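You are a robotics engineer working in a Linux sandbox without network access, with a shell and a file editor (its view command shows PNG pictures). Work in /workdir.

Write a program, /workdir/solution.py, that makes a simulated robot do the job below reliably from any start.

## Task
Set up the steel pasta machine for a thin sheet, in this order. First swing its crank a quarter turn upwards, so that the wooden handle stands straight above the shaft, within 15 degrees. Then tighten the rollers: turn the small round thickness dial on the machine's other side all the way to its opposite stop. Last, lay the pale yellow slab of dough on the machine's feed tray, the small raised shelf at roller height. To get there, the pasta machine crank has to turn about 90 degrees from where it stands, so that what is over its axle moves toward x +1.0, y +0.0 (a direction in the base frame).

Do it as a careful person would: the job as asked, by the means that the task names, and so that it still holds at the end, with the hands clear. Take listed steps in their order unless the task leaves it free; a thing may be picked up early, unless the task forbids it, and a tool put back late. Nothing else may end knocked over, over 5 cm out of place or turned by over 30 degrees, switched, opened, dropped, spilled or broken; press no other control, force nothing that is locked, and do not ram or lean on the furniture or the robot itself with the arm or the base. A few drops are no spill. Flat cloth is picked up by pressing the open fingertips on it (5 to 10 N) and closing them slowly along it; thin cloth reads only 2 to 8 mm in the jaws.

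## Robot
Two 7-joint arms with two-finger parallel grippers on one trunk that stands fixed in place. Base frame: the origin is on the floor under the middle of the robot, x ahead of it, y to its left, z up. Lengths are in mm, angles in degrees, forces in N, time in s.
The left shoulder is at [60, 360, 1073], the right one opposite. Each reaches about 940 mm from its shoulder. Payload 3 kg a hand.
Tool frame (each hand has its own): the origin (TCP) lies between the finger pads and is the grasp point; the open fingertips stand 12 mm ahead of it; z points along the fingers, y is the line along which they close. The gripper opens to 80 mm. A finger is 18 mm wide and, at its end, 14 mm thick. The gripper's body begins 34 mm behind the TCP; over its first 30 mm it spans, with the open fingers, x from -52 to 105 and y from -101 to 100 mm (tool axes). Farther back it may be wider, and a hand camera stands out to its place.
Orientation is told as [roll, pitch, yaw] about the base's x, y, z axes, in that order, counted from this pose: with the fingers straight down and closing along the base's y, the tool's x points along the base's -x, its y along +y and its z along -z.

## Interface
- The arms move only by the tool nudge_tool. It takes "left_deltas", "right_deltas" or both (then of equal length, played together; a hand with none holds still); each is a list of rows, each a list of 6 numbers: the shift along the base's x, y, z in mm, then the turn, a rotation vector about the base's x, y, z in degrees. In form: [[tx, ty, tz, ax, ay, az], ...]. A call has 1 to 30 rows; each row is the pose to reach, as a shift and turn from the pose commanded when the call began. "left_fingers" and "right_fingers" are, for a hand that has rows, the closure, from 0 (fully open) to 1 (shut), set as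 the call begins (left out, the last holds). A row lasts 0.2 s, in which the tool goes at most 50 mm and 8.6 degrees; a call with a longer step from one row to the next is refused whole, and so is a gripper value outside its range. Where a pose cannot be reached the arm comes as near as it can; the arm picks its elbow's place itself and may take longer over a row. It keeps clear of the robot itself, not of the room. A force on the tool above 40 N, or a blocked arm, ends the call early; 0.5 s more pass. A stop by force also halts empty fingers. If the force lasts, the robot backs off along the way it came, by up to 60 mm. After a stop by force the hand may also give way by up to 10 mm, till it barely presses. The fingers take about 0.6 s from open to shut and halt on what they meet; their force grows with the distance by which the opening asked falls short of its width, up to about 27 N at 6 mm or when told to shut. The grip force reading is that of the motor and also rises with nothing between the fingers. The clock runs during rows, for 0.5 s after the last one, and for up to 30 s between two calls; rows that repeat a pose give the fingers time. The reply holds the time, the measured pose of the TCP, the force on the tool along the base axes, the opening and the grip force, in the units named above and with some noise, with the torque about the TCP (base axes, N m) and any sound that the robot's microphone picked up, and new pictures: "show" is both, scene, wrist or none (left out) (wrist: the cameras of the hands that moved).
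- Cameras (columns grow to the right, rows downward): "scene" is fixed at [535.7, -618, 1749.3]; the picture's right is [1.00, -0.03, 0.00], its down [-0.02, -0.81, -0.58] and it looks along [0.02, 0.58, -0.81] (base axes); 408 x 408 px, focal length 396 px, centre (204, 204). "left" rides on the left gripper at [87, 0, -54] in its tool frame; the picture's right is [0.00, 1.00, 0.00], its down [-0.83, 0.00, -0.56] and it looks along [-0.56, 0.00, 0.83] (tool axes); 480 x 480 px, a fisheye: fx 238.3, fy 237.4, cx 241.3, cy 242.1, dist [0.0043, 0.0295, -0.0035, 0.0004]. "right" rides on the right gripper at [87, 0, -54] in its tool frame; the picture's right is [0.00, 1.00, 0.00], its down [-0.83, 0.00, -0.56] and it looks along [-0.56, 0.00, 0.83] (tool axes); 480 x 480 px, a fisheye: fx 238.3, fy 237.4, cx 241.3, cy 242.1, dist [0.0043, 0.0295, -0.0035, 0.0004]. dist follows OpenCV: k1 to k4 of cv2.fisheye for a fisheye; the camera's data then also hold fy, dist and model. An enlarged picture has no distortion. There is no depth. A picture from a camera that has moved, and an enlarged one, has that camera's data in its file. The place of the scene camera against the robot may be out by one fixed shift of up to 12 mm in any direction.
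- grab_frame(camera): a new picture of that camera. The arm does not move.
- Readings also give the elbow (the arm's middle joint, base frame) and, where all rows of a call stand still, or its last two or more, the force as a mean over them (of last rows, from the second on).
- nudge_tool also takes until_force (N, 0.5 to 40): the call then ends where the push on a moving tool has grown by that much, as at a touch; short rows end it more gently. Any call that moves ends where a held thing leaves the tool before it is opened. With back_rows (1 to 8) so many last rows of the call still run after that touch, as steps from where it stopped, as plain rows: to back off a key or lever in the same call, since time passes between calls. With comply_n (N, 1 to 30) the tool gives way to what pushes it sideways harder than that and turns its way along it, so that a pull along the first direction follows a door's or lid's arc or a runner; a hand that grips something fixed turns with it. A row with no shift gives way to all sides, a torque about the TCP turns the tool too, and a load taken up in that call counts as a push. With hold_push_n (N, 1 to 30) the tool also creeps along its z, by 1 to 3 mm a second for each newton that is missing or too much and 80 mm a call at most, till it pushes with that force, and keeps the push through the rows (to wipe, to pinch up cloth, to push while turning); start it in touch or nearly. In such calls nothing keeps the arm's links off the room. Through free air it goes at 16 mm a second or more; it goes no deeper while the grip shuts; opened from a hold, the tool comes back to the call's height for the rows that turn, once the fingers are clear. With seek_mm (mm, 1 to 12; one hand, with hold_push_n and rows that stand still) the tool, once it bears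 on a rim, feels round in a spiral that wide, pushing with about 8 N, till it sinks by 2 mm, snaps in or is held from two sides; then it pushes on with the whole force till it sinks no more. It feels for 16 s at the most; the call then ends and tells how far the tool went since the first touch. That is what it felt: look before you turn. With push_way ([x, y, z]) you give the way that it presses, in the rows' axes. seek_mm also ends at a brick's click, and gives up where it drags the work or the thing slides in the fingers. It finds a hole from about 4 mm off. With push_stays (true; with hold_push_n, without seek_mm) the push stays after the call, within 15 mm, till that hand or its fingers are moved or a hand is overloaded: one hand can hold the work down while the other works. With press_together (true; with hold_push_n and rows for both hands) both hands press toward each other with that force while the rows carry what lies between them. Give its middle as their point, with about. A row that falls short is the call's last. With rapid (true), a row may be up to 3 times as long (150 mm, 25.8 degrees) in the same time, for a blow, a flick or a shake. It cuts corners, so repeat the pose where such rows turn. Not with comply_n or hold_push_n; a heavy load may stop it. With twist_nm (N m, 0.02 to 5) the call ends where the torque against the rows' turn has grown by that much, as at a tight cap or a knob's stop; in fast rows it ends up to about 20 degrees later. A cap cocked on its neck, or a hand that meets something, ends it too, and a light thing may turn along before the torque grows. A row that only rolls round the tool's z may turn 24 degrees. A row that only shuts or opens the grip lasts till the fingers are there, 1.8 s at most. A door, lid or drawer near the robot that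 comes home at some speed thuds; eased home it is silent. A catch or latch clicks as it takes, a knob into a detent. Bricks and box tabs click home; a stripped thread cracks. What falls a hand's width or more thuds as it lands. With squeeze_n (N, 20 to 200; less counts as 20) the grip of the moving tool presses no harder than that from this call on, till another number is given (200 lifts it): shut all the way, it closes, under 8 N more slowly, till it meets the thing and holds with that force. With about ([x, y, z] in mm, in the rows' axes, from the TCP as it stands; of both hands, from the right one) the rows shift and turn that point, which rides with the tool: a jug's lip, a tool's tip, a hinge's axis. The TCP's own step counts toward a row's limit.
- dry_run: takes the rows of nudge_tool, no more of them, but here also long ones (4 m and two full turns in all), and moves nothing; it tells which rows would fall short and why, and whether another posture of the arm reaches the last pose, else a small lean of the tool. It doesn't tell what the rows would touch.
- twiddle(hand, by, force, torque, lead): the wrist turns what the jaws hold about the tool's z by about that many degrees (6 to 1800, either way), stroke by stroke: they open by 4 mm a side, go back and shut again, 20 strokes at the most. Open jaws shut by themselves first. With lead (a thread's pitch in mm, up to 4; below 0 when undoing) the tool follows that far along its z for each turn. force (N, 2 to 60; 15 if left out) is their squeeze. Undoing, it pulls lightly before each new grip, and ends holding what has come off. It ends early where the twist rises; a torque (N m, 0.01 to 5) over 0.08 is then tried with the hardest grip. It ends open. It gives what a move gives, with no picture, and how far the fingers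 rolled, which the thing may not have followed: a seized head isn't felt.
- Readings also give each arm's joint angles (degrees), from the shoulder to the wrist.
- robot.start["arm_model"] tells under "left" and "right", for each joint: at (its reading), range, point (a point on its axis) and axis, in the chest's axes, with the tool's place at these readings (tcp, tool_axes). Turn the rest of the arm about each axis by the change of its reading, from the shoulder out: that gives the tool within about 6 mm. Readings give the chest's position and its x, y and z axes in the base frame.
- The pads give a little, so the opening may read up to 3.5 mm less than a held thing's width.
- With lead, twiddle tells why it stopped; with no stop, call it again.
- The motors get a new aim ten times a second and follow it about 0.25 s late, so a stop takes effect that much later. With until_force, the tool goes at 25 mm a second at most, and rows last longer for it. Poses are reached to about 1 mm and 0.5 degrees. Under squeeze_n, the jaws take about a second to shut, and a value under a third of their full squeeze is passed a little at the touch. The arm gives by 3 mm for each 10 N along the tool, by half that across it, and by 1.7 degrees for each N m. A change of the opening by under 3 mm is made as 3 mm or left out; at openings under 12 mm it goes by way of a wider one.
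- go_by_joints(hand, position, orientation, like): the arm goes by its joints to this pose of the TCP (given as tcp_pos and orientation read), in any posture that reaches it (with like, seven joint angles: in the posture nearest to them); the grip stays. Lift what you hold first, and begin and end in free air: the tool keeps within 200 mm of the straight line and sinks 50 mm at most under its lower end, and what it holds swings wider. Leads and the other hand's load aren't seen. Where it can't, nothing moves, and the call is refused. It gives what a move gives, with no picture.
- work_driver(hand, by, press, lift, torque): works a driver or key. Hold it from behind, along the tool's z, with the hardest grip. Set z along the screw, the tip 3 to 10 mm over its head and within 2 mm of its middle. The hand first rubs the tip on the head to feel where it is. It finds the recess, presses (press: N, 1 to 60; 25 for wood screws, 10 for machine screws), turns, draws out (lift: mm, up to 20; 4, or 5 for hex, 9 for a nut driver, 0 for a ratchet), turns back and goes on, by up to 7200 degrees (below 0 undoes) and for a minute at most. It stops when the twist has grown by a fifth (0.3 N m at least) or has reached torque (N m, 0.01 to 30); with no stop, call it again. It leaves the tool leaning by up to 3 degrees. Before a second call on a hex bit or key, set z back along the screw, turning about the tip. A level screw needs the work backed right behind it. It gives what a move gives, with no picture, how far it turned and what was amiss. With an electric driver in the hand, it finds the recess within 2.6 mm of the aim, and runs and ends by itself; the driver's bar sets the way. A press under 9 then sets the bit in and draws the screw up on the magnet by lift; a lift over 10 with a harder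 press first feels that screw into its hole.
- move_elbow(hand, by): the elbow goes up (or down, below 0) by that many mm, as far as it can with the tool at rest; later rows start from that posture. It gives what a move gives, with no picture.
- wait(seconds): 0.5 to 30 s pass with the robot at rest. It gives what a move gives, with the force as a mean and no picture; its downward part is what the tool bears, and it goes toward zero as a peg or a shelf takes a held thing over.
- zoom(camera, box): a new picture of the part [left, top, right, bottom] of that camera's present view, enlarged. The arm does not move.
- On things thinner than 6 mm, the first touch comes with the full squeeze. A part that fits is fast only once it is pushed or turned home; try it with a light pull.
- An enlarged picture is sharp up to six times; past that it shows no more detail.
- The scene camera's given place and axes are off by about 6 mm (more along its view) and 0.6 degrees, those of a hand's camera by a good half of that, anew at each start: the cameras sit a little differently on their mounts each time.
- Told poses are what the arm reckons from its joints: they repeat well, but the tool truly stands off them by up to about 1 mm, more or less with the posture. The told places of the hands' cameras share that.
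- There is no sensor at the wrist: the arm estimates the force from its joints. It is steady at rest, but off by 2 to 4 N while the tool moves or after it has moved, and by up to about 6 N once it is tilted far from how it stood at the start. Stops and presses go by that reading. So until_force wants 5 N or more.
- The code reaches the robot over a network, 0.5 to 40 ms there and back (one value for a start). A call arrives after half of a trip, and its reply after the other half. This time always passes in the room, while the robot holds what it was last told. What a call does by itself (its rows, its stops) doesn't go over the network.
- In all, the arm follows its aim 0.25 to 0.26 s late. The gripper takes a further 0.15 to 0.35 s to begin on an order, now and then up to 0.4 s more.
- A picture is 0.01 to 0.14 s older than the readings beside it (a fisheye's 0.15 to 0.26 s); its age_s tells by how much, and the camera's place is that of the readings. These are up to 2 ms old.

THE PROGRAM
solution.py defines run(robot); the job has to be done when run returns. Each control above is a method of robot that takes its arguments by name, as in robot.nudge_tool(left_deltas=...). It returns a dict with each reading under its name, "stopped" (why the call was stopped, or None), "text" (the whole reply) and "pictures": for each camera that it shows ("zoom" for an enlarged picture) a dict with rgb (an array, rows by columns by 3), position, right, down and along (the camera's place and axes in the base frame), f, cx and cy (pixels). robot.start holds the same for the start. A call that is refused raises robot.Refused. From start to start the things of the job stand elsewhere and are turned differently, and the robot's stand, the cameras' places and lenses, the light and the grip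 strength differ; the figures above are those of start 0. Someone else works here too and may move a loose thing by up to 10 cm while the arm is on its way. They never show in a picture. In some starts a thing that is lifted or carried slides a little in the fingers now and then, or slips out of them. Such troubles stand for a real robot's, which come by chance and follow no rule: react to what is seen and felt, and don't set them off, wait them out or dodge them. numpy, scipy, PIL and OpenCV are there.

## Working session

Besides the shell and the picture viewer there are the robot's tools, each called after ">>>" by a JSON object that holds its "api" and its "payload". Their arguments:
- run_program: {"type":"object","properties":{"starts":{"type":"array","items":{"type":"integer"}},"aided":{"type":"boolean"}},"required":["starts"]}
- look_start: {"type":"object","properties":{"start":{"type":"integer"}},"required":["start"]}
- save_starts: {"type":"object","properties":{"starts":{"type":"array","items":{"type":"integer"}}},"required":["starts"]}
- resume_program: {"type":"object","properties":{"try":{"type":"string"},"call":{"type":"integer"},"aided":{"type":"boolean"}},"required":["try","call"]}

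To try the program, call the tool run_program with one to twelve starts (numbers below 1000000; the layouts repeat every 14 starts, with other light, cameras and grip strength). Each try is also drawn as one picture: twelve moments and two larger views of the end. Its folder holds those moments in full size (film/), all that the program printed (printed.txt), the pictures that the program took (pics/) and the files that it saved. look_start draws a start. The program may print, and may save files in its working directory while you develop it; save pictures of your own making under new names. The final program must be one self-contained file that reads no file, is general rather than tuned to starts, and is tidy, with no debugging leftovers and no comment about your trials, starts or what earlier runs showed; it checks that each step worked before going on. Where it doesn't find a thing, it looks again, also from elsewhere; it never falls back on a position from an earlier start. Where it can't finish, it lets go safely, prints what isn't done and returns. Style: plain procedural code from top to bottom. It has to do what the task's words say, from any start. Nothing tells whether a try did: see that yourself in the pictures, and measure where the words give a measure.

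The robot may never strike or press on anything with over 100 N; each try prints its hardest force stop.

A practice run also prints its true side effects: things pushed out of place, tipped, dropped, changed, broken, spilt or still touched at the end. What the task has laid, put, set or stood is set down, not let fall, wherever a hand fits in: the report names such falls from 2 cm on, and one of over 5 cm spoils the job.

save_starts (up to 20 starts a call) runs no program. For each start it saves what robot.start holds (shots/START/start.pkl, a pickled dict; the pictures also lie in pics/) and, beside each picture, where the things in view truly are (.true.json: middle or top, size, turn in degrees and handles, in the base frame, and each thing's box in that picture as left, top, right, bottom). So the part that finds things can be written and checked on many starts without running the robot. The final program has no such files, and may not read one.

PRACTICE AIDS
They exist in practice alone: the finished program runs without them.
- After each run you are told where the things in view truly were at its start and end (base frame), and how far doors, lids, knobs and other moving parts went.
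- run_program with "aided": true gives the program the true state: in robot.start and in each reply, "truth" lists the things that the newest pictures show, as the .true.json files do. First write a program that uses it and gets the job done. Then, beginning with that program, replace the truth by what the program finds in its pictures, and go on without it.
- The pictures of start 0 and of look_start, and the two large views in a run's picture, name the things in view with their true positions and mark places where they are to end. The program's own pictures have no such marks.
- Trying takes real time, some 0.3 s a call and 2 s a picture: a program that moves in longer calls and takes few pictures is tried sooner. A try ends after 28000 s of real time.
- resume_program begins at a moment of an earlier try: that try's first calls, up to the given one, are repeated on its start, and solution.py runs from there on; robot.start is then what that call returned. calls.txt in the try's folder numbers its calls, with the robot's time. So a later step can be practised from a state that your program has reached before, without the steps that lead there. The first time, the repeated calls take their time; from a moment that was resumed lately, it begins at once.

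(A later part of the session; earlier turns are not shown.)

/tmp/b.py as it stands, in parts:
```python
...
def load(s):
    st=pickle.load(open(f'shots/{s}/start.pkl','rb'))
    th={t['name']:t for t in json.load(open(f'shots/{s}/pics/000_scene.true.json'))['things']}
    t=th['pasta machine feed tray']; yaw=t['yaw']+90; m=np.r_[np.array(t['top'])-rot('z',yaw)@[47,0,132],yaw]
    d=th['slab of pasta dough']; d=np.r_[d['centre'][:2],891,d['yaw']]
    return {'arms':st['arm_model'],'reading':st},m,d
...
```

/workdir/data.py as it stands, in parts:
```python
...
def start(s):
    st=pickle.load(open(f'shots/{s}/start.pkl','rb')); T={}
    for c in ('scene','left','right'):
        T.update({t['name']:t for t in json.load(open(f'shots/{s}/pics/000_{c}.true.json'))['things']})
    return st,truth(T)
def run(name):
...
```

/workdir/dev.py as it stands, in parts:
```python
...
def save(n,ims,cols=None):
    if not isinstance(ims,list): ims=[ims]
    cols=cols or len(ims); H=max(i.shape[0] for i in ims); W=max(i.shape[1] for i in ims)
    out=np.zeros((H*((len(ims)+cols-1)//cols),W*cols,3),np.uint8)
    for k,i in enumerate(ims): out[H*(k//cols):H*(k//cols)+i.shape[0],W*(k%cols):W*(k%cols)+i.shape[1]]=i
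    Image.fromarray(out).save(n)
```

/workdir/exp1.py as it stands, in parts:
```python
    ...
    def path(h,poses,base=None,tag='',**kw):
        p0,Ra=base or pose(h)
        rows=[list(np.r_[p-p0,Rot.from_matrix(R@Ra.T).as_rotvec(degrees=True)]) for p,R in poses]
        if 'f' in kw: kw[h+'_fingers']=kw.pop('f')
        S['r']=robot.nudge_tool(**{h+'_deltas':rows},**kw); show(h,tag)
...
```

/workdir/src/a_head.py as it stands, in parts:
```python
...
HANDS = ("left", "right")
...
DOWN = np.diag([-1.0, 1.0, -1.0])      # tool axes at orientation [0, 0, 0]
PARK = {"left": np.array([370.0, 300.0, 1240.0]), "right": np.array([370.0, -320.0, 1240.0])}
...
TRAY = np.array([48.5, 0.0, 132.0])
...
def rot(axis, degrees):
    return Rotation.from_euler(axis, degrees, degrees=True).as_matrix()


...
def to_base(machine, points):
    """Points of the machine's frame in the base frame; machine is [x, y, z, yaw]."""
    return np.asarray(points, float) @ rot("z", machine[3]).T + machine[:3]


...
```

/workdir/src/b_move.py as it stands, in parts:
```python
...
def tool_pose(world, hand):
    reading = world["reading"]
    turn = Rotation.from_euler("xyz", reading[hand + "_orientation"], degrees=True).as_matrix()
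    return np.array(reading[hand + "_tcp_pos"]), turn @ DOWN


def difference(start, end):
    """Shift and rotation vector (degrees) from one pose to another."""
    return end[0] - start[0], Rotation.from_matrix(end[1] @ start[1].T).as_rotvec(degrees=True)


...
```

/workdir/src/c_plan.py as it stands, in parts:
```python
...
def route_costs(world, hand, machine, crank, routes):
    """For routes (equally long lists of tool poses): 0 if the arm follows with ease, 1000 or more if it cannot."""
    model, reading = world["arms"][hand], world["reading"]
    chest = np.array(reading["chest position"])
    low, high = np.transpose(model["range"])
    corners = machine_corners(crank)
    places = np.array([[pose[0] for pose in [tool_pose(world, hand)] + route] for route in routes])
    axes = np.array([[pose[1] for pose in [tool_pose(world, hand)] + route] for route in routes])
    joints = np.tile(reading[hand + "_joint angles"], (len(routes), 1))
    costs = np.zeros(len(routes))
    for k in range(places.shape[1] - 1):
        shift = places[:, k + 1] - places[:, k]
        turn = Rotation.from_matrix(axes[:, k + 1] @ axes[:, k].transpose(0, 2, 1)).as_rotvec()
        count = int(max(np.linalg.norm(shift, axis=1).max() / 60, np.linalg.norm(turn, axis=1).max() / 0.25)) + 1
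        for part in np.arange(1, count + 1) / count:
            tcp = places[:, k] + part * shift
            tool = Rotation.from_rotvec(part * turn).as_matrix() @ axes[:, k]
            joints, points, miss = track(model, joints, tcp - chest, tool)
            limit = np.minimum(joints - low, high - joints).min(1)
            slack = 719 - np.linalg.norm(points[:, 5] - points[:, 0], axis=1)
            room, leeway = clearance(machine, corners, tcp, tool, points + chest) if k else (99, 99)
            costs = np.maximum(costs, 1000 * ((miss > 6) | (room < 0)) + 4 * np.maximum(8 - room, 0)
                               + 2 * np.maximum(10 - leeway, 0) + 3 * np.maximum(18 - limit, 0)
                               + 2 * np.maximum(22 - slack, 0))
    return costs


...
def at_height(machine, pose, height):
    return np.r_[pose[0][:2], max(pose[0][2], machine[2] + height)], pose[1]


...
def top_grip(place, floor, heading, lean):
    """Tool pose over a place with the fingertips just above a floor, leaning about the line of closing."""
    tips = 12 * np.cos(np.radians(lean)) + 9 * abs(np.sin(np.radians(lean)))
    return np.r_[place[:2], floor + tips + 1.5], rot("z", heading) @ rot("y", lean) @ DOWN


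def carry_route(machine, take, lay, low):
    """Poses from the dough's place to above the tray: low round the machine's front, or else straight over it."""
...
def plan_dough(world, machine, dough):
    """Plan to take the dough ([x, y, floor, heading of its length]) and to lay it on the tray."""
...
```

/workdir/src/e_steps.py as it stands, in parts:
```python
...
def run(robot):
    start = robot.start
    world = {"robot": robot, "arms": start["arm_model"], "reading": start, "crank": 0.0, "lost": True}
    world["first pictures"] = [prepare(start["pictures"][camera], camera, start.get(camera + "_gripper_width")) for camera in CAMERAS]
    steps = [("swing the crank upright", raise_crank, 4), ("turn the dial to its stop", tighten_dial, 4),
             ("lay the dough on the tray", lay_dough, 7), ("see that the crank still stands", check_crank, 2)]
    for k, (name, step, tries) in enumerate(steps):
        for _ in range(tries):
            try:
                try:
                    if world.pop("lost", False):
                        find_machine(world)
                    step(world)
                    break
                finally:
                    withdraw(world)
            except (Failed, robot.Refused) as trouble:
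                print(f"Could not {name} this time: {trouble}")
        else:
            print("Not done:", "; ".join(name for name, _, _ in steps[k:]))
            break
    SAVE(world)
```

```bash
cd /workdir; cut -c1-170 runs/013_start3/log.txt; echo; grep -v " fit " runs/013_start6/log.txt | cut -c1-150
```

```text
4.5 found [696. 128. 880.   0.] 2.16 [638, 617, 744, 1331, 573, 528, 361] # [695. 140. 880.   0.]
4.5 plan right 25 90 -25 46 0 0 # 
18.1 fit [ 6.995e+02  1.324e+02  8.811e+02 -5.000e-01] 0.41 0.41 # [695. 140. 880.   0.]
20.6 fit [ 6.971e+02  1.355e+02  8.823e+02 -5.000e-01] 0.45 0.45 # [695. 140. 880.   0.]
23.8 fit [ 6.971e+02  1.356e+02  8.818e+02 -4.000e-01] 0.39 0.39 # [695. 140. 880.   0.]
27.5 fit [ 6.969e+02  1.355e+02  8.817e+02 -5.000e-01] 0.35 0.35 # [695. 140. 880.   0.]
27.5 crank 2.0 0.76 # 0.0
36.5 gripped # ([-6.0, -0.6, 0.8], [-0.2, 0.06, -0.33], 22.0, 16.8, None)
40.5 turned # ([-2.6, -0.5, -1.7], [0.09, 0.29, -0.31], 22.0, 16.9, None)
47.1 fit [ 6.966e+02  1.358e+02  8.817e+02 -6.000e-01] 0.36 0.36 # [695. 140. 880.   0.]
47.1 crank 49.0 0.6 # 45.400000000000006
55.7 gripped # ([-4.5, -1.9, 1.7], [-0.07, 0.14, -0.11], 22.0, 16.9, None)
59.2 turned # ([-5.4, 0.7, 1.0], [-0.03, 0.26, 0.06], 22.0, 16.8, None)
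65.6 fit [ 6.980e+02  1.362e+02  8.818e+02 -6.000e-01] 0.39 0.39 # [695. 140. 880.   0.]
65.6 crank 89.0 0.69 # 87.1
80.2 plan left -44 -90 -35 62 0 4 # 
83.2 fit [ 6.978e+02  1.368e+02  8.809e+02 -6.000e-01] 0.42 0.42 # [695. 140. 880.   0.]
85.7 fit [ 6.971e+02  1.378e+02  8.803e+02 -4.000e-01] 0.36 0.38 # [695. 140. 880.   0.]
89.5 fit [ 6.958e+02  1.391e+02  8.793e+02 -1.000e-01] 0.27 0.27 # [695. 140. 880.   0.]
93.2 fit [6.950e+02 1.382e+02 8.795e+02 1.000e-01] 0.38 0.38 # [695. 140. 880.   0.]
93.2 dial 0 # 0.0
100.0 gripped # ([4.8, -0.5, 4.7], [0.05, 0.2, 0.24], 33.6, 42.5, None)
104.9 turned # ([-4.5, -1.0, 3.3], [0.13, 0.14, -0.09], 33.6, 41.9, None)
112.1 fit [6.950e+02 1.376e+02 8.797e+02 3.000e-01] 0.41 0.41 # [695. 140. 880.   0.]
112.1 dial 62 # 62.099999999999994
118.9 gripped # ([1.9, 1.4, 1.0], [-0.13, 0.08, 0.07], 33.2, 42.3, None)
123.8 turned # ([-2.1, -1.0, -0.1], [0.13, 0.17, -0.15], 33.2, 42.6, None)
131.1 fit [6.942e+02 1.377e+02 8.798e+02 3.000e-01] 0.4 0.42 # [695. 140. 880.   0.]
131.1 dial 124 # 124.4
137.9 gripped # ([4.7, 1.1, 2.7], [-0.11, 0.18, -0.03], 33.2, 42.3, None)
142.8 turned # ([0.1, 3.0, 5.0], [0.09, -0.44, 0.07], 33.2, 41.8, None)
150.0 fit [6.934e+02 1.379e+02 8.798e+02 3.000e-01] 0.42 0.42 # [694.  140.2 880.    1. ]
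150.0 dial 181 # 180.0
156.8 gripped # ([4.9, 2.6, 3.5], [-0.04, 0.11, -0.05], 33.6, 42.2, None)
158.8 turned # ([4.1, 2.3, 2.9], [-0.03, -0.5, 0.06], 33.6, 41.9, None)
164.0 fit [6.933e+02 1.379e+02 8.799e+02 3.000e-01] 0.42 0.43 # [694.  140.2 880.    1. ]
164.0 dial 180 # 180.0
182.3 dough found [ 626. -248.  886.    0.] [ 632.7 -243.7  884.7  185.7] [0.43 0.48] # ([630.0, -240.0, 899.0], 180.0, 0)
182.3 plan right 30 186 210 1 35 0 # 
192.3 dough [ 629.5 -242.6  886.2    5.3] [0.47 0.51] # ([630.0, -240.0, 899.0], 180.0, 0)
194.3 dough [ 630.3 -242.6  891.6    6.1] [0.47 0.55] # ([630.0, -240.0, 899.0], 180.0, 0)
195.8 dough [ 578.1 -241.1  893.6  182.4] [0.52 0.57] # ([579.0, -238.0, 899.0], -180.0, 0)
197.3 dough [ 579.6 -240.6  897.1  187.5] [0.47 0.58] # ([579.0, -238.0, 899.0], -180.0, 0)
217.7 dough found [ 572. -248.  886.    0.] [ 580.6 -241.7  885.5    2.4] [0.35 0.48] # ([579.0, -238.0, 899.0], -180.0, 0)
217.7 plan left 30 -178 -105 1 12 4 # 
227.3 dough None [0.22 0.39] # ([579.0, -238.0, 899.0], -180.0, 0)
248.1 dough found [ 572. -245.  886.    0.] [ 581.5 -241.1  886.   184.5] [0.34 0.48] # ([579.0, -238.0, 899.0], -180.0, 0)
248.1 plan left 30 -175 -105 1 12 4 # 
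258.7 dough [ 576.  -236.7  888.5    4.5] [0.37 0.52] # ([579.0, -238.0, 899.0], -180.0, 0)
260.6 dough [ 576.8 -237.4  891.8    3.8] [0.39 0.56] # ([579.0, -238.0, 899.0], -180.0, 0)
262.3 dough [ 577.3 -237.5  895.5   -6. ] [0.44 0.54] # ([579.0, -238.0, 899.0], -180.0, 0)
269.2 touch stopped in row 17 (l -5.4 # ([3.1, -1.0, 4.1], [0.2, 0.47, 0.31], 79.6, 0.1, "stopped in row 17 (left hand): the force on the tool changed by as much as was a
270.1 dough [ 578.3 -239.3  893.7    8.6] [0.62 0.7 ] # ([579.0, -238.0, 899.0], -180.0, 0)
275.6 dough gripped 55.6 # ([2.4, -0.9, 4.7], [0.1, 0.22, 0.2], 55.6, 1.2, None)
301.0 dough found [536. -95. 886.   0.] [543.3 -98.3 885.5 177.5] [0.24 0.47] # ([543.0, -94.0, 888.0], 173.0, 0)
301.0 plan left 0 -2 -75 1 1 0 # 
308.2 dough [543.1 -93.7 883.5  -4.2] [0.28 0.54] # ([543.0, -94.0, 888.0], 173.0, 0)
310.1 dough [543.7 -93.6 882.1 178.6] [0.27 0.51] # ([543.0, -94.0, 888.0], 173.0, 0)
311.8 dough [544.2 -93.8 877.9  -1.6] [0.34 0.63] # ([543.0, -94.0, 888.0], 173.0, 0)
317.6 touch stopped in row 11 (l 1.1 # ([0.3, 1.5, 0.6], [-0.18, -0.11, 0.14], 79.6, 0.1, "stopped in row 11 (left hand): the force on the tool changed by as much as was 
318.5 dough [545.2 -93.8 877.7   1. ] [0.48 0.72] # ([543.0, -94.0, 888.0], 173.0, 0)
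322.3 dough gripped 54.0 # ([1.0, 1.2, 1.4], [-0.11, 0.0, -0.02], 54.0, 1.6, None)
329.6 dough [ 562.4  136.5 1038.7  171.5] [0.44 0.75] # ([558.0, 136.0, 1052.0], 173.0, 0)
342.3 fit [ 6.921e+02  1.386e+02  8.805e+02 -1.000e-01] 0.36 0.36 # [694.  140.2 880.    1. ]
342.3 dough [ 740.2  136.7 1012.6  106.4] [0.57 0.78] # ([742.0, 139.0, 1020.0], 100.0, 0)
355.5 fit [694.7 141.7 880.3   0. ] 0.33 0.38 # [694.  140.2 880.    1. ]
355.5 crank 88.0 0.78 # 87.1

3.5 found [788.  32. 880.   0.] 2.46 [588, 438, 467, 1046, 446, 363, 406] # [795.  30. 880.   0.]
3.5 plan right 25 90 -40 46 1 0 # 
26.6 crank 1.0 0.78 # 0.0
34.7 gripped # ([0.0, 0.2, 0.5], [0.06, -0.04, -0.33], 22.0, 18.5, None)
38.6 turned # ([-3.9, -0.9, -3.7], [-0.15, -0.32, -0.16], 22.0, 17.9, None)
44.8 crank 47.0 0.69 # 45.099999999999994
52.6 gripped # ([-0.6, 0.5, -0.4], [-0.09, -0.3, -0.25], 22.0, 18.2, None)
56.3 turned # ([-6.1, 0.5, 2.8], [0.05, -0.21, 0.11], 22.0, 18.8, None)
62.9 crank 91.0 0.68 # 86.30000000000001
77.6 plan left -50 -90 -25 37 15 0 # 
91.1 dial -1 # 0.0
98.1 gripped # ([-2.6, -0.1, 1.6], [0.0, -0.15, 0.18], 33.5, 26.0, None)
101.5 turned # ([-6.5, 2.4, 2.1], [0.2, -0.26, 0.07], 33.5, 26.2, None)
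107.9 dial 37 # 37.599999999999994
114.9 gripped # ([-1.3, 2.1, 2.4], [0.11, -0.28, 0.05], 33.5, 26.1, None)
118.2 turned # ([-7.2, 2.6, 1.2], [0.11, -0.39, 0.23], 33.5, 26.3, None)
124.6 dial 74 # 75.1
131.4 gripped # ([-1.5, 1.0, 1.0], [0.09, -0.13, 0.18], 33.5, 25.9, None)
134.7 turned # ([-8.0, 2.2, 3.3], [0.12, -0.37, 0.18], 33.5, 26.5, None)
141.1 dial 111 # 111.9
147.9 gripped # ([-3.2, 1.9, 2.7], [0.01, -0.26, 0.11], 33.5, 25.7, None)
151.3 turned # ([-6.5, 3.2, 0.9], [-0.07, -0.3, 0.02], 33.5, 26.5, None)
157.9 dial 147 # 148.5
164.7 gripped # ([-2.7, 1.7, 2.7], [0.09, -0.11, 0.17], 33.5, 26.0, None)
168.0 turned # ([-7.1, 2.8, 1.8], [0.08, -0.38, -0.21], 33.5, 25.8, None)
174.4 dial 179 # 180.0
182.0 gripped # ([-3.5, 1.9, -0.8], [0.19, -0.24, 0.07], 33.5, 26.4, None)
183.9 turned # ([-4.8, 3.9, 0.3], [0.13, -0.37, -0.26], 33.5, 26.2, None)
190.7 dial 180 # 179.9
210.7 dough found [ 728. -352.  884.   -1.] [ 730.5 -351.5  884.8  188.4] [0.54 0.56] # ([730.0, -350.0, 899.0], 180.0, 0)
218.5 dough found [ 728. -352.  884.   -1.] [ 730.7 -351.7  884.2    9.5] [0.54 0.56] # ([730.0, -350.0, 899.0], 180.0, 0)
227.4 dough found [ 728. -352.  884.   -1.] [ 730.9 -351.3  884.9  187. ] [0.54 0.55] # ([730.0, -350.0, 899.0], 180.0, 0)
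235.2 dough found [ 728. -352.  884.   -1.] [ 731.3 -351.9  884.7  182.3] [0.55 0.56] # ([730.0, -350.0, 899.0], 180.0, 0)
235.2 plan right 30 182 209 1 35 50 # 
244.9 dough [ 727.8 -350.7  884.6    9.3] [0.42 0.52] # ([730.0, -350.0, 899.0], 180.0, 0)
265.3 dough found [ 728. -352.  884.   -1.] [ 731.9 -351.   883.4  187.3] [0.55 0.56] # ([730.0, -350.0, 899.0], 180.0, 0)
273.1 dough found [ 728. -352.  884.   -1.] [ 730.5 -351.7  885.9    7.6] [0.54 0.56] # ([730.0, -350.0, 899.0], 180.0, 0)
281.7 dough found [ 728. -352.  884.   -1.] [ 731.6 -351.4  884.7  187.4] [0.54 0.56] # ([730.0, -350.0, 899.0], 180.0, 0)
```

```bash
cd /workdir; awk '{print}' runs/013_start3/calls.txt | sed -n '112,160p' | cut -c1-210; cat > /tmp/s.py <<'E'
import sys; sys.path.insert(0,'/workdir')
from data import *
R=run(sys.argv[1]); k=[i for i,p in enumerate(R) if p['camera']=='scene'][1]
sel=[p for p in R[k:] if p['camera']!='scene' and p['position'][2]<1280][:int(sys.argv[2])]
save('v/t.png',[cv2.putText(cv2.resize(p['rgb'],(300,300),interpolation=cv2.INTER_AREA),str(p['reading']['t']),(2,14),0,.5,(0,255,255),1) for p in sel],5)
E
python3 /tmp/s.py 013_start3 20
```

```text
112 227.3 s nudge_tool
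113 227.4 s grab_frame
114 229.2 s nudge_tool
115 230.0 s nudge_tool
116 230.7 s nudge_tool
117 231.4 s nudge_tool
118 232.2 s nudge_tool
119 233.9 s nudge_tool
120 237.8 s nudge_tool
121 241.6 s nudge_tool
122 243.3 s nudge_tool
123 243.4 s grab_frame
124 243.4 s grab_frame
125 243.4 s grab_frame
126 245.8 s nudge_tool
127 245.8 s grab_frame
128 248.1 s nudge_tool
129 251.0 s nudge_tool
130 254.8 s nudge_tool
131 258.7 s nudge_tool
132 258.7 s grab_frame
133 260.6 s nudge_tool
134 260.6 s grab_frame
135 262.3 s nudge_tool
136 262.3 s grab_frame
137 265.0 s nudge_tool
138 269.2 s nudge_tool
139 270.1 s nudge_tool
140 270.2 s grab_frame
141 274.2 s nudge_tool
142 275.6 s nudge_tool
143 276.7 s nudge_tool
144 278.2 s nudge_tool
145 279.7 s nudge_tool
146 281.6 s nudge_tool
147 284.3 s nudge_tool
148 286.1 s nudge_tool
149 290.2 s nudge_tool
150 294.0 s nudge_tool
151 295.7 s nudge_tool
152 295.7 s grab_frame
153 295.8 s grab_frame
154 295.8 s grab_frame
155 298.6 s nudge_tool
156 298.6 s grab_frame
157 301.0 s nudge_tool
158 303.8 s nudge_tool
159 305.9 s nudge_tool
160 308.2 s nudge_tool
```

View /workdir/v/t.png

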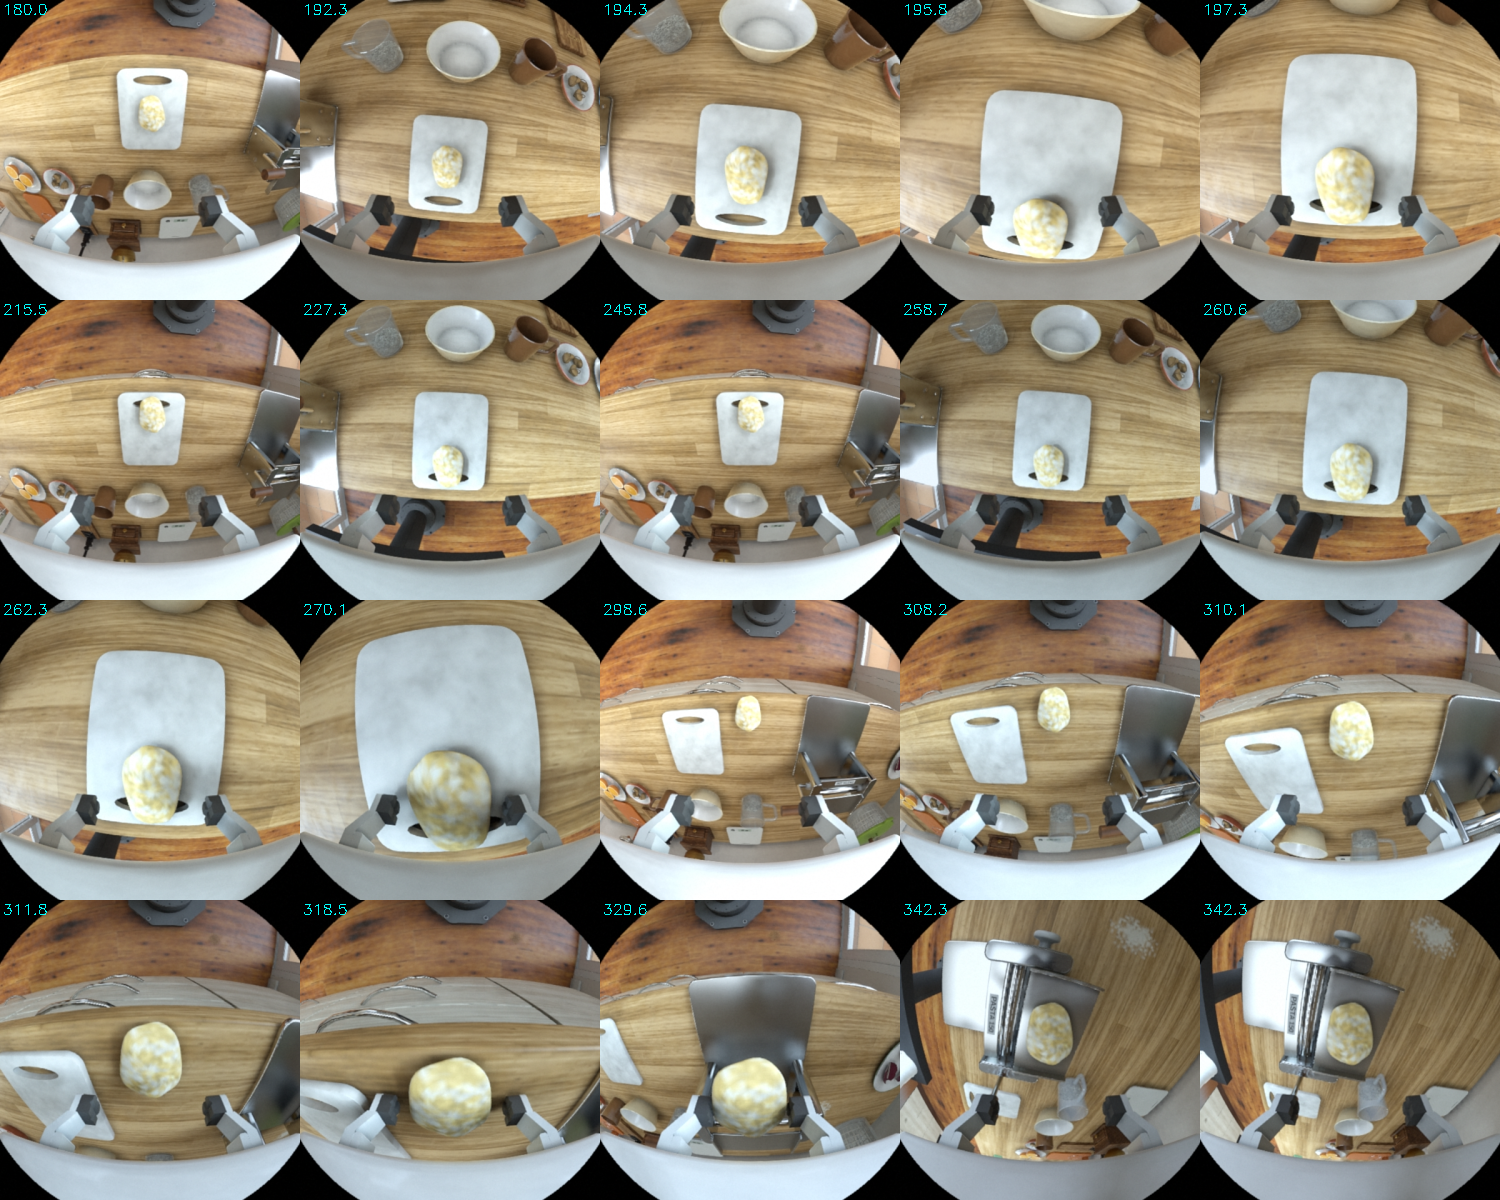

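```bash
cd /workdir; cat > /tmp/t.py <<'E'
import pickle,json,time,sys
src=open('src/a_head.py').read()+open('src/c_plan.py').read()
src=src.replace("            costs = np.maximum(costs, 1000","            TR.append((k,miss,room+0*miss,leeway+0*miss,limit,slack,joints))\n            costs = np.maximum(costs, 1000")
TR=[]; exec(src)
def tool_pose(world,hand):
    r=world['reading']; return np.array(r[hand+'_tcp_pos']),Rotation.from_euler('xyz',r[hand+'_orientation'],degrees=True).as_matrix()@DOWN
def best_plan(world,machine,crank,plans,what):
    for hand in HANDS:
        own=[p for p in plans if p['hand']==hand]; TR.clear(); c=route_costs(world,hand,machine,crank,[p['route'] for p in own])
        K=np.array([t[0] for t in TR]); A=[np.array([t[j] for t in TR]) for j in range(1,6)]
        for i in np.argsort(c+[p['cost'] for p in own])[:N]:
            p=own[i]; print(' ',hand,p['lean'],round(p['heading']),round(p['end']),p['low'],round(c[i]),'miss %.0f@%d'%(A[0][:,i].max(),K[A[0][:,i].argmax()]),*['%s %.0f@%d'%(n,a[:,i].min(),K[a[:,i].argmin()]) for n,a in zip(('room','lee','lim','slack'),A[1:])])
N=5
st=pickle.load(open('shots/6/start.pkl','rb')); w={'arms':st['arm_model'],'reading':st}
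for m,d in (([795,30,880,0],[730,-350,891,180]),([797,30,880,0],[730.5,-351.5,884.8,188.4])):
    print(d); plan_dough(w,np.array(m,float),np.array(d,float))
E
python3 /tmp/t.py; grep fit runs/013_start6/log.txt | tail -1; python3 -c "
import pickle;st=pickle.load(open('/workdir/shots/6/start.pkl','rb'));print(st['arm_model']['right']['range'])"
```

```text
[730, -350, 891, 180]
  left -10 0 75 True 1053 miss 413@3 room 21@10 lee 31@9 lim 14@8 slack -0@2
  left -10 0 -75 True 1053 miss 413@3 room 21@8 lee 31@9 lim 14@8 slack -0@2
  left -10 0 -90 True 1053 miss 413@3 room 21@8 lee 31@9 lim 14@8 slack -0@2
  left 30 -180 -90 True 1044 miss 349@4 room 14@6 lee 38@9 lim 17@2 slack -0@11
  left -10 0 60 True 1053 miss 413@3 room 21@8 lee 31@9 lim 14@8 slack -0@2
  right 38 180 195 True 30 miss 1@6 room 1@10 lee 82@8 lim 8@3 slack 16@11
  right 38 180 180 True 30 miss 1@6 room 10@3 lee 82@8 lim 8@3 slack 7@11
  right 30 180 210 True 45 miss 3@11 room 12@10 lee 70@8 lim 12@3 slack -0@11
  right 38 180 210 True 44 miss 1@6 room 7@10 lee 78@9 lim 4@10 slack 17@11
  right 30 180 195 True 43 miss 5@11 room 9@10 lee 70@8 lim 12@3 slack 0@11
[730.5, -351.5, 884.8, 188.4]
  left 10 8 -75 True 1054 miss 349@2 room 8@6 lee 26@9 lim 14@8 slack 0@2
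  left 10 8 -90 True 1054 miss 349@2 room 8@6 lee 26@9 lim 14@8 slack 0@2
  left 30 -172 -120 True 1045 miss 357@3 room 9@10 lee 43@9 lim 17@2 slack -0@9
  left 10 8 60 True 1054 miss 349@2 room 8@6 lee 25@9 lim 14@8 slack 0@2
  left 10 8 -60 True 1054 miss 349@2 room 8@6 lee 25@9 lim 14@8 slack 0@2
  right 0 8 75 True 1044 miss 180@10 room 20@6 lee 28@9 lim 18@8 slack -0@8
  right 0 8 90 True 1044 miss 181@10 room 20@6 lee 28@9 lim 18@8 slack -0@8
  right 0 8 -75 True 1044 miss 184@10 room 20@6 lee 28@9 lim 18@8 slack -0@8
  right 10 8 75 True 1044 miss 257@11 room 8@6 lee 26@9 lim 18@8 slack -0@11
  right 10 8 90 True 1044 miss 264@11 room 8@6 lee 26@9 lim 18@8 slack -0@11
190.7 fit [ 7.972e+02  3.040e+01  8.784e+02 -6.000e-01] 0.46 0.46 # [797.  30. 880.   0.]
[[-164.0, 164.0], [-99.0, 99.0], [-164.0, 164.0], [6.0, 174.0], [-164.0, 164.0], [-33.0, 179.0], [-209.0, 119.0]]
```

```bash
cd /workdir; cat >> /tmp/t.py <<'E'
print()
m=np.array([797,30,880,0.])
for hd,lean,end in((180,38,195),(188,38,195),(172,38,195),(180,33,200),(-180,33,-170)):
    d=np.array([730,-350,891,hd]); tray=to_base(m,TRAY)
    take,lay=top_grip(d,d[2],hd,lean),top_grip(tray,tray[2],end,lean); high=at_height(m,take,215)
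    route=[(PARK['right'],DOWN),((PARK['right']+high[0])/2,rot('z',hd/2)@DOWN),high,take,*carry_route(m,take,lay,True),lay,at_height(m,lay,225)]
    TR.clear(); c=route_costs(w,'right',m,90,[route]); print(hd,lean,end,c)
    last={t[0]:t for t in TR}
    for k in (2,3,6,8,10,11): t=last[k]; print('   ',k,np.round(t[6][0]),'miss',np.round(t[1]),'room',np.round(t[2]),'slack',np.round(t[5]))
L=pickle.load(open('runs/013_start6/log.pkl','rb'))
for t,r in L:
    if t=='dough': print(r['right_joint angles'],r['right_tcp_pos'],r['right_orientation'])
L=pickle.load(open('runs/007_start6/log.pkl','rb'))
for t,r in L[-13:-3]:
    r=r.get('reading',r); print(r['right_joint angles'],r['right_tcp_pos'],r['right_orientation'])
E
python3 /tmp/t.py | tail -48
```

```text
  right 10 8 90 True 1044 miss 264@11 room 8@6 lee 26@9 lim 18@8 slack -0@11

180 38 195 [30.21241798]
    2 [  22.    8.  -21.  121.    6.   14. -183.] miss [1.] room [109.] slack [228.]
    3 [   3.   28.    3.  123.   24.   -9. -201.] miss [0.] room [10.] slack [236.]
    6 [  88.   49.  -56.  108.   39.   15. -163.] miss [0.] room [33.] slack [172.]
    8 [  54.   63.  -53.   53.   34.   45. -160.] miss [1.] room [21.] slack [19.]
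    10 [  52.   59.  -44.   60.   40.   36. -183.] miss [0.] room [1.] slack [30.]
    11 [  51.   56.  -46.   54.   37.   44. -180.] miss [0.] room [47.] slack [19.]
188 38 195 [1054.]
    2 [  23.    8.  -21.  120.   23.   16. -205.] miss [6.] room [112.] slack [224.]
    3 [ -13.   28.   18.  123.   23.   -9. -209.] miss [30.] room [10.] slack [235.]
    6 [  82.   43.  -49.  110.   39.   10. -174.] miss [0.] room [30.] slack [178.]
    8 [  53.   60.  -48.   57.   35.   40. -171.] miss [0.] room [11.] slack [24.]
    10 [  52.   59.  -43.   60.   38.   35. -182.] miss [0.] room [1.] slack [30.]
    11 [  50.   56.  -45.   54.   36.   44. -180.] miss [0.] room [47.] slack [20.]
172 38 195 [28.29768187]
    2 [  22.    8.  -22.  121.  -11.   15. -161.] miss [0.] room [114.] slack [226.]
    3 [  19.   29.  -19.  124.   -8.   -9. -159.] miss [0.] room [10.] slack [241.]
    6 [  81.   43.  -51.  108.    5.   17. -130.] miss [0.] room [30.] slack [172.]
    8 [  48.   60.  -40.   48.   13.   48. -143.] miss [1.] room [28.] slack [14.]
    10 [  43.   54.  -27.   62.   19.   32. -174.] miss [0.] room [1.] slack [33.]
    11 [  43.   51.  -28.   55.   17.   41. -173.] miss [0.] room [47.] slack [21.]
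180 33 200 [25.56908012]
    2 [  23.    8.  -22.  118.    6.   22. -183.] miss [1.] room [109.] slack [213.]
    3 [  10.   27.   -6.  121.   25.   -1. -199.] miss [0.] room [16.] slack [228.]
    6 [  78.   40.  -47.  108.   18.   18. -151.] miss [0.] room [23.] slack [170.]
    8 [  46.   61.  -40.   45.   22.   52. -156.] miss [2.] room [21.] slack [10.]
    10 [  43.   56.  -30.   55.   28.   41. -183.] miss [0.] room [4.] slack [21.]
    11 [  41.   55.  -31.   45.   26.   51. -181.] miss [0.] room [55.] slack [9.]
-180 33 -170 [1090.92463078]
    2 [  1.   7.   0. 118.  -3.  22. 119.] miss [340.] room [109.] slack [218.]
    3 [ 45.  36. -41. 114.  77.  14. 119.] miss [30.] room [16.] slack [197.]
    6 [ 99.  84. -85. 102.  86.  51. 119.] miss [307.] room [23.] slack [147.]
    8 [  54.   85. -102.   42.   89.   69.  119.] miss [387.] room [21.] slack [6.]
    10 [ 58.  86. -96.  50.  92.  65. 119.] miss [311.] room [8.] slack [13.]
    11 [ 52.  80. -99.  39.  89.  70. 119.] miss [333.] room [41.] slack [4.]
[21.9, 8.7, -21.8, 115.6, 8.6, 26.3, -188.1] [731.0, -352.3, 1094.3] [0.1, 30.2, -177.3]
[19.6, 8.4, -19.1, 115.8, 5.4, 26.3, -182.9] [730.3, -350.1, 1095.1] [-0.4, 30.1, 180.0]
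[17.1, 14.6, -16.1, 119.7, 9.4, 16.6, -185.8] [730.0, -350.5, 1017.8] [0.1, 29.9, -179.8]
[14.7, 22.0, -12.4, 120.8, 16.7, 8.3, -191.6] [729.9, -349.5, 947.1] [0.1, 29.9, -179.8]
[9.3, 26.3, -6.9, 120.7, 13.4, 3.4, -188.9] [730.1, -349.8, 907.8] [0.1, 29.9, 179.6]
[9.3, 26.3, -6.9, 120.7, 13.4, 3.4, -188.8] [730.1, -349.9, 907.7] [0.1, 29.9, 179.6]
[13.7, 8.0, -13.1, 115.8, 1.9, 26.5, -179.8] [729.7, -350.0, 1095.6] [0.2, 29.9, 179.6]
[26.9, 53.7, -1.8, 46.3, 4.5, 50.2, -185.7] [844.1, 29.8, 1073.2] [-0.1, 30.0, -150.0]
[26.8, 53.9, -1.1, 52.4, 4.2, 43.8, -185.9] [843.5, 30.2, 1028.4] [-0.1, 30.0, -150.0]
[26.5, 53.4, -0.8, 46.7, 3.5, 49.9, -185.4] [843.5, 29.4, 1073.3] [-0.1, 30.0, -150.0]
[26.4, 60.5, -0.7, 25.7, 2.4, 63.6, -183.9] [841.8, 29.7, 1130.1] [0.3, 30.3, -150.3]
```

```bash
cd /workdir; grep -n "" runs/013_start6/calls.txt | sed -n '100,112p'; cat src/a_head.py src/b_move.py src/c_plan.py > solution.py; cat >> solution.py <<'E'

def run(robot):
    import time
    world={"robot":robot,"reading":robot.start}
    world["reading"]=robot.wait(seconds=0.5)
    hand='right'; print(world["reading"]['right_tcp_pos'],world["reading"]['right_orientation'])
    m=np.array([797,30,880,0.])
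    for hd,lean,end in((180,30,210),(188,30,210),(196,30,210),(205,30,210),(188,38,195),(196,38,195),(180,20,200),(0,-18,30),(180,30,240)):
        d=np.array([730,-350,891,hd]); tray=to_base(m,TRAY)
        take,lay=top_grip(d,d[2],hd,lean),top_grip(tray,tray[2],end,lean); high=at_height(m,take,215)
        route=[(PARK['right'],DOWN),((PARK['right']+high[0])/2,rot('z',hd/2)@DOWN),high,take,*carry_route(m,take,lay,True),lay,at_height(m,lay,225)]
        t=time.time()
        try:
            r=robot.dry_run(right_deltas=[np.concatenate(difference(tool_pose(world,hand),p)).tolist() for p in route])
            print(hd,lean,end,round(time.time()-t,1),[k for k in r],r['text'][:420])
        except robot.Refused as e: print(hd,lean,end,'refused',e)
E
```

```text
100:100 204.8 s grab_frame
101:101 204.9 s grab_frame
102:102 204.9 s grab_frame
103:103 207.9 s nudge_tool
104:104 207.9 s grab_frame
105:105 210.7 s nudge_tool
106:106 212.7 s grab_frame
107:107 212.7 s grab_frame
108:108 212.8 s grab_frame
109:109 215.7 s nudge_tool
110:110 215.8 s grab_frame
111:111 218.5 s nudge_tool
112:112 220.6 s grab_frame
```

>>> {"api": "resume_program", "payload": {"try": "013_start6", "call": 105, "aided": true}}

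```text
start 6: the program ran to its end; ended at 212 s after 10 calls; force stops 0; side effects: none; picture: runs/014_start6/film.png
truly, at the start (base frame, mm): pasta machine crank middle [762.0, -14.0, 980.0], turned to 90.0 degrees (shut 0.0, open 360.0); pasta machine thickness dial middle [807.0, 44.0, 980.0], turned to 180.0 degrees (shut 0.0, open 180.0); slab of pasta dough middle [730.0, -350.0, 899.0], turned 180.0 degrees; pasta machine feed tray top [842.0, 30.0, 1012.0], turned -90.0 degrees; pasta machine middle [738.0, 30.0, 952.0], turned -90.0 degrees; radicchio leaf middle [730.0, 370.0, 892.0], turned -90.0 degrees
truly, at the end (base frame, mm): pasta machine crank middle [783.0, -13.0, 1000.0], turned to 176.3 degrees (shut 0.0, open 360.0); pasta machine thickness dial middle [812.0, 45.0, 980.0], turned to 0.1 degrees (shut 0.0, open 180.0); slab of pasta dough middle [730.0, -350.0, 899.0], turned 180.0 degrees; pasta machine feed tray top [844.0, 30.0, 1012.0], turned -90.0 degrees; balcony door middle [191.0, 627.0, 1107.0], slid to 0.0 (shut 0.0, open 425.0)
truly, parts that move: pasta machine crank turns from 0 (shut) to 360 (open) degrees: 90 at the start, 89.5 to 176.3 on the way, 176.3 at the end; pasta machine thickness dial turns from 0 (shut) to 180 (open) degrees: 180 at the start, -0 to 180 on the way, 0.1 at the end; balcony door slides from 0 (shut) to 425 (open) mm: 0 at the start, 0 to 0 on the way, 0 at the end; salad spinner lid turns from 0 (shut) to 100 (open) degrees: -0 at the start, -0 to -0 on the way, -0 at the end; salad spinner basket turns from 0 (shut) to 360 (open) degrees: 0 at the start, 0 to 0 on the way, 0 at the end
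[369.9, -320.3, 1240.0] [0.0, 0.0, 0.0]
180 30 210 1.2 ['stopped', 'text', 'right hand would fall short', 'truth', 'pictures'] right hand would fall short: row 10 (row 10: the arm is stretched; short by 3.0 mm and 322.0 degrees; another posture of the arm reaches the last pose)
188 30 210 0.9 ['stopped', 'text', 'right hand would fall short', 'truth', 'pictures'] right hand would fall short: row 3, 4, 6, 7, 8, 9, 10, 11, 12 (row 3: joint 7 at its end (1 is at the shoulder); short by 6.0 mm and 9.0 degrees; another posture of the arm reaches the last pose)
196 30 210 0.9 ['stopped', 'text', 'right hand would fall short', 'truth', 'pictures'] right hand would fall short: row 4, 7, 8, 9, 10, 11, 12 (row 4: joint 7 at its end (1 is at the shoulder); short by 188.0 mm and 1.0 degrees; another posture of the arm reaches the last pose)
205 30 210 1.0 ['stopped', 'text', 'right hand would fall short', 'truth', 'pictures'] right hand would fall short: row 7, 8, 9, 10, 11, 12 (row 7: joint 7 at its end (1 is at the shoulder); short by 173.0 mm and 0.0 degrees; another posture of the arm reaches the last pose)
188 38 195 0.8 ['stopped', 'text', 'right hand would fall short', 'truth', 'pictures'] right hand would fall short: row 3, 7, 8, 9, 10, 11, 12 (row 3: joint 7 at its end (1 is at the shoulder); short by 3.0 mm and 4.0 degrees; another posture of the arm reaches the last pose)
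196 38 195 1.0 ['stopped', 'text', 'right hand would fall short', 'truth', 'pictures'] right hand would fall short: row 7, 8, 9, 10, 11, 12 (row 7: joint 7 at its end (1 is at the shoulder); short by 159.0 mm and 0.0 degrees; another posture of the arm reaches the last pose)
180 20 200 1.3 ['stopped', 'text', 'right hand would fall short', 'truth', 'pictures'] right hand would fall short: row 9, 10, 11, 12 (row 9: the arm is stretched; short by 31.0 mm and 0.0 degrees; no clear posture reaches the last pose from here)
0 -18 30 0.8 ['stopped', 'text', 'right hand would fall short', 'truth', 'pictures'] right hand would fall short: row 9, 10, 11, 12 (row 9: the arm is stretched; short by 39.0 mm and 0.0 degrees; no clear posture reaches the last pose from here)
180 30 240 1.2 ['stopped', 'text', 'right hand would fall short', 'truth', 'pictures'] right hand would fall short: row 10, 12 (row 10: the arm is stretched; short by 2.0 mm and 293.0 degrees; no clear posture reaches the last pose from here; it does with the tool turned by [9.0, -26.0, -11.0] degrees about the base axes)
```

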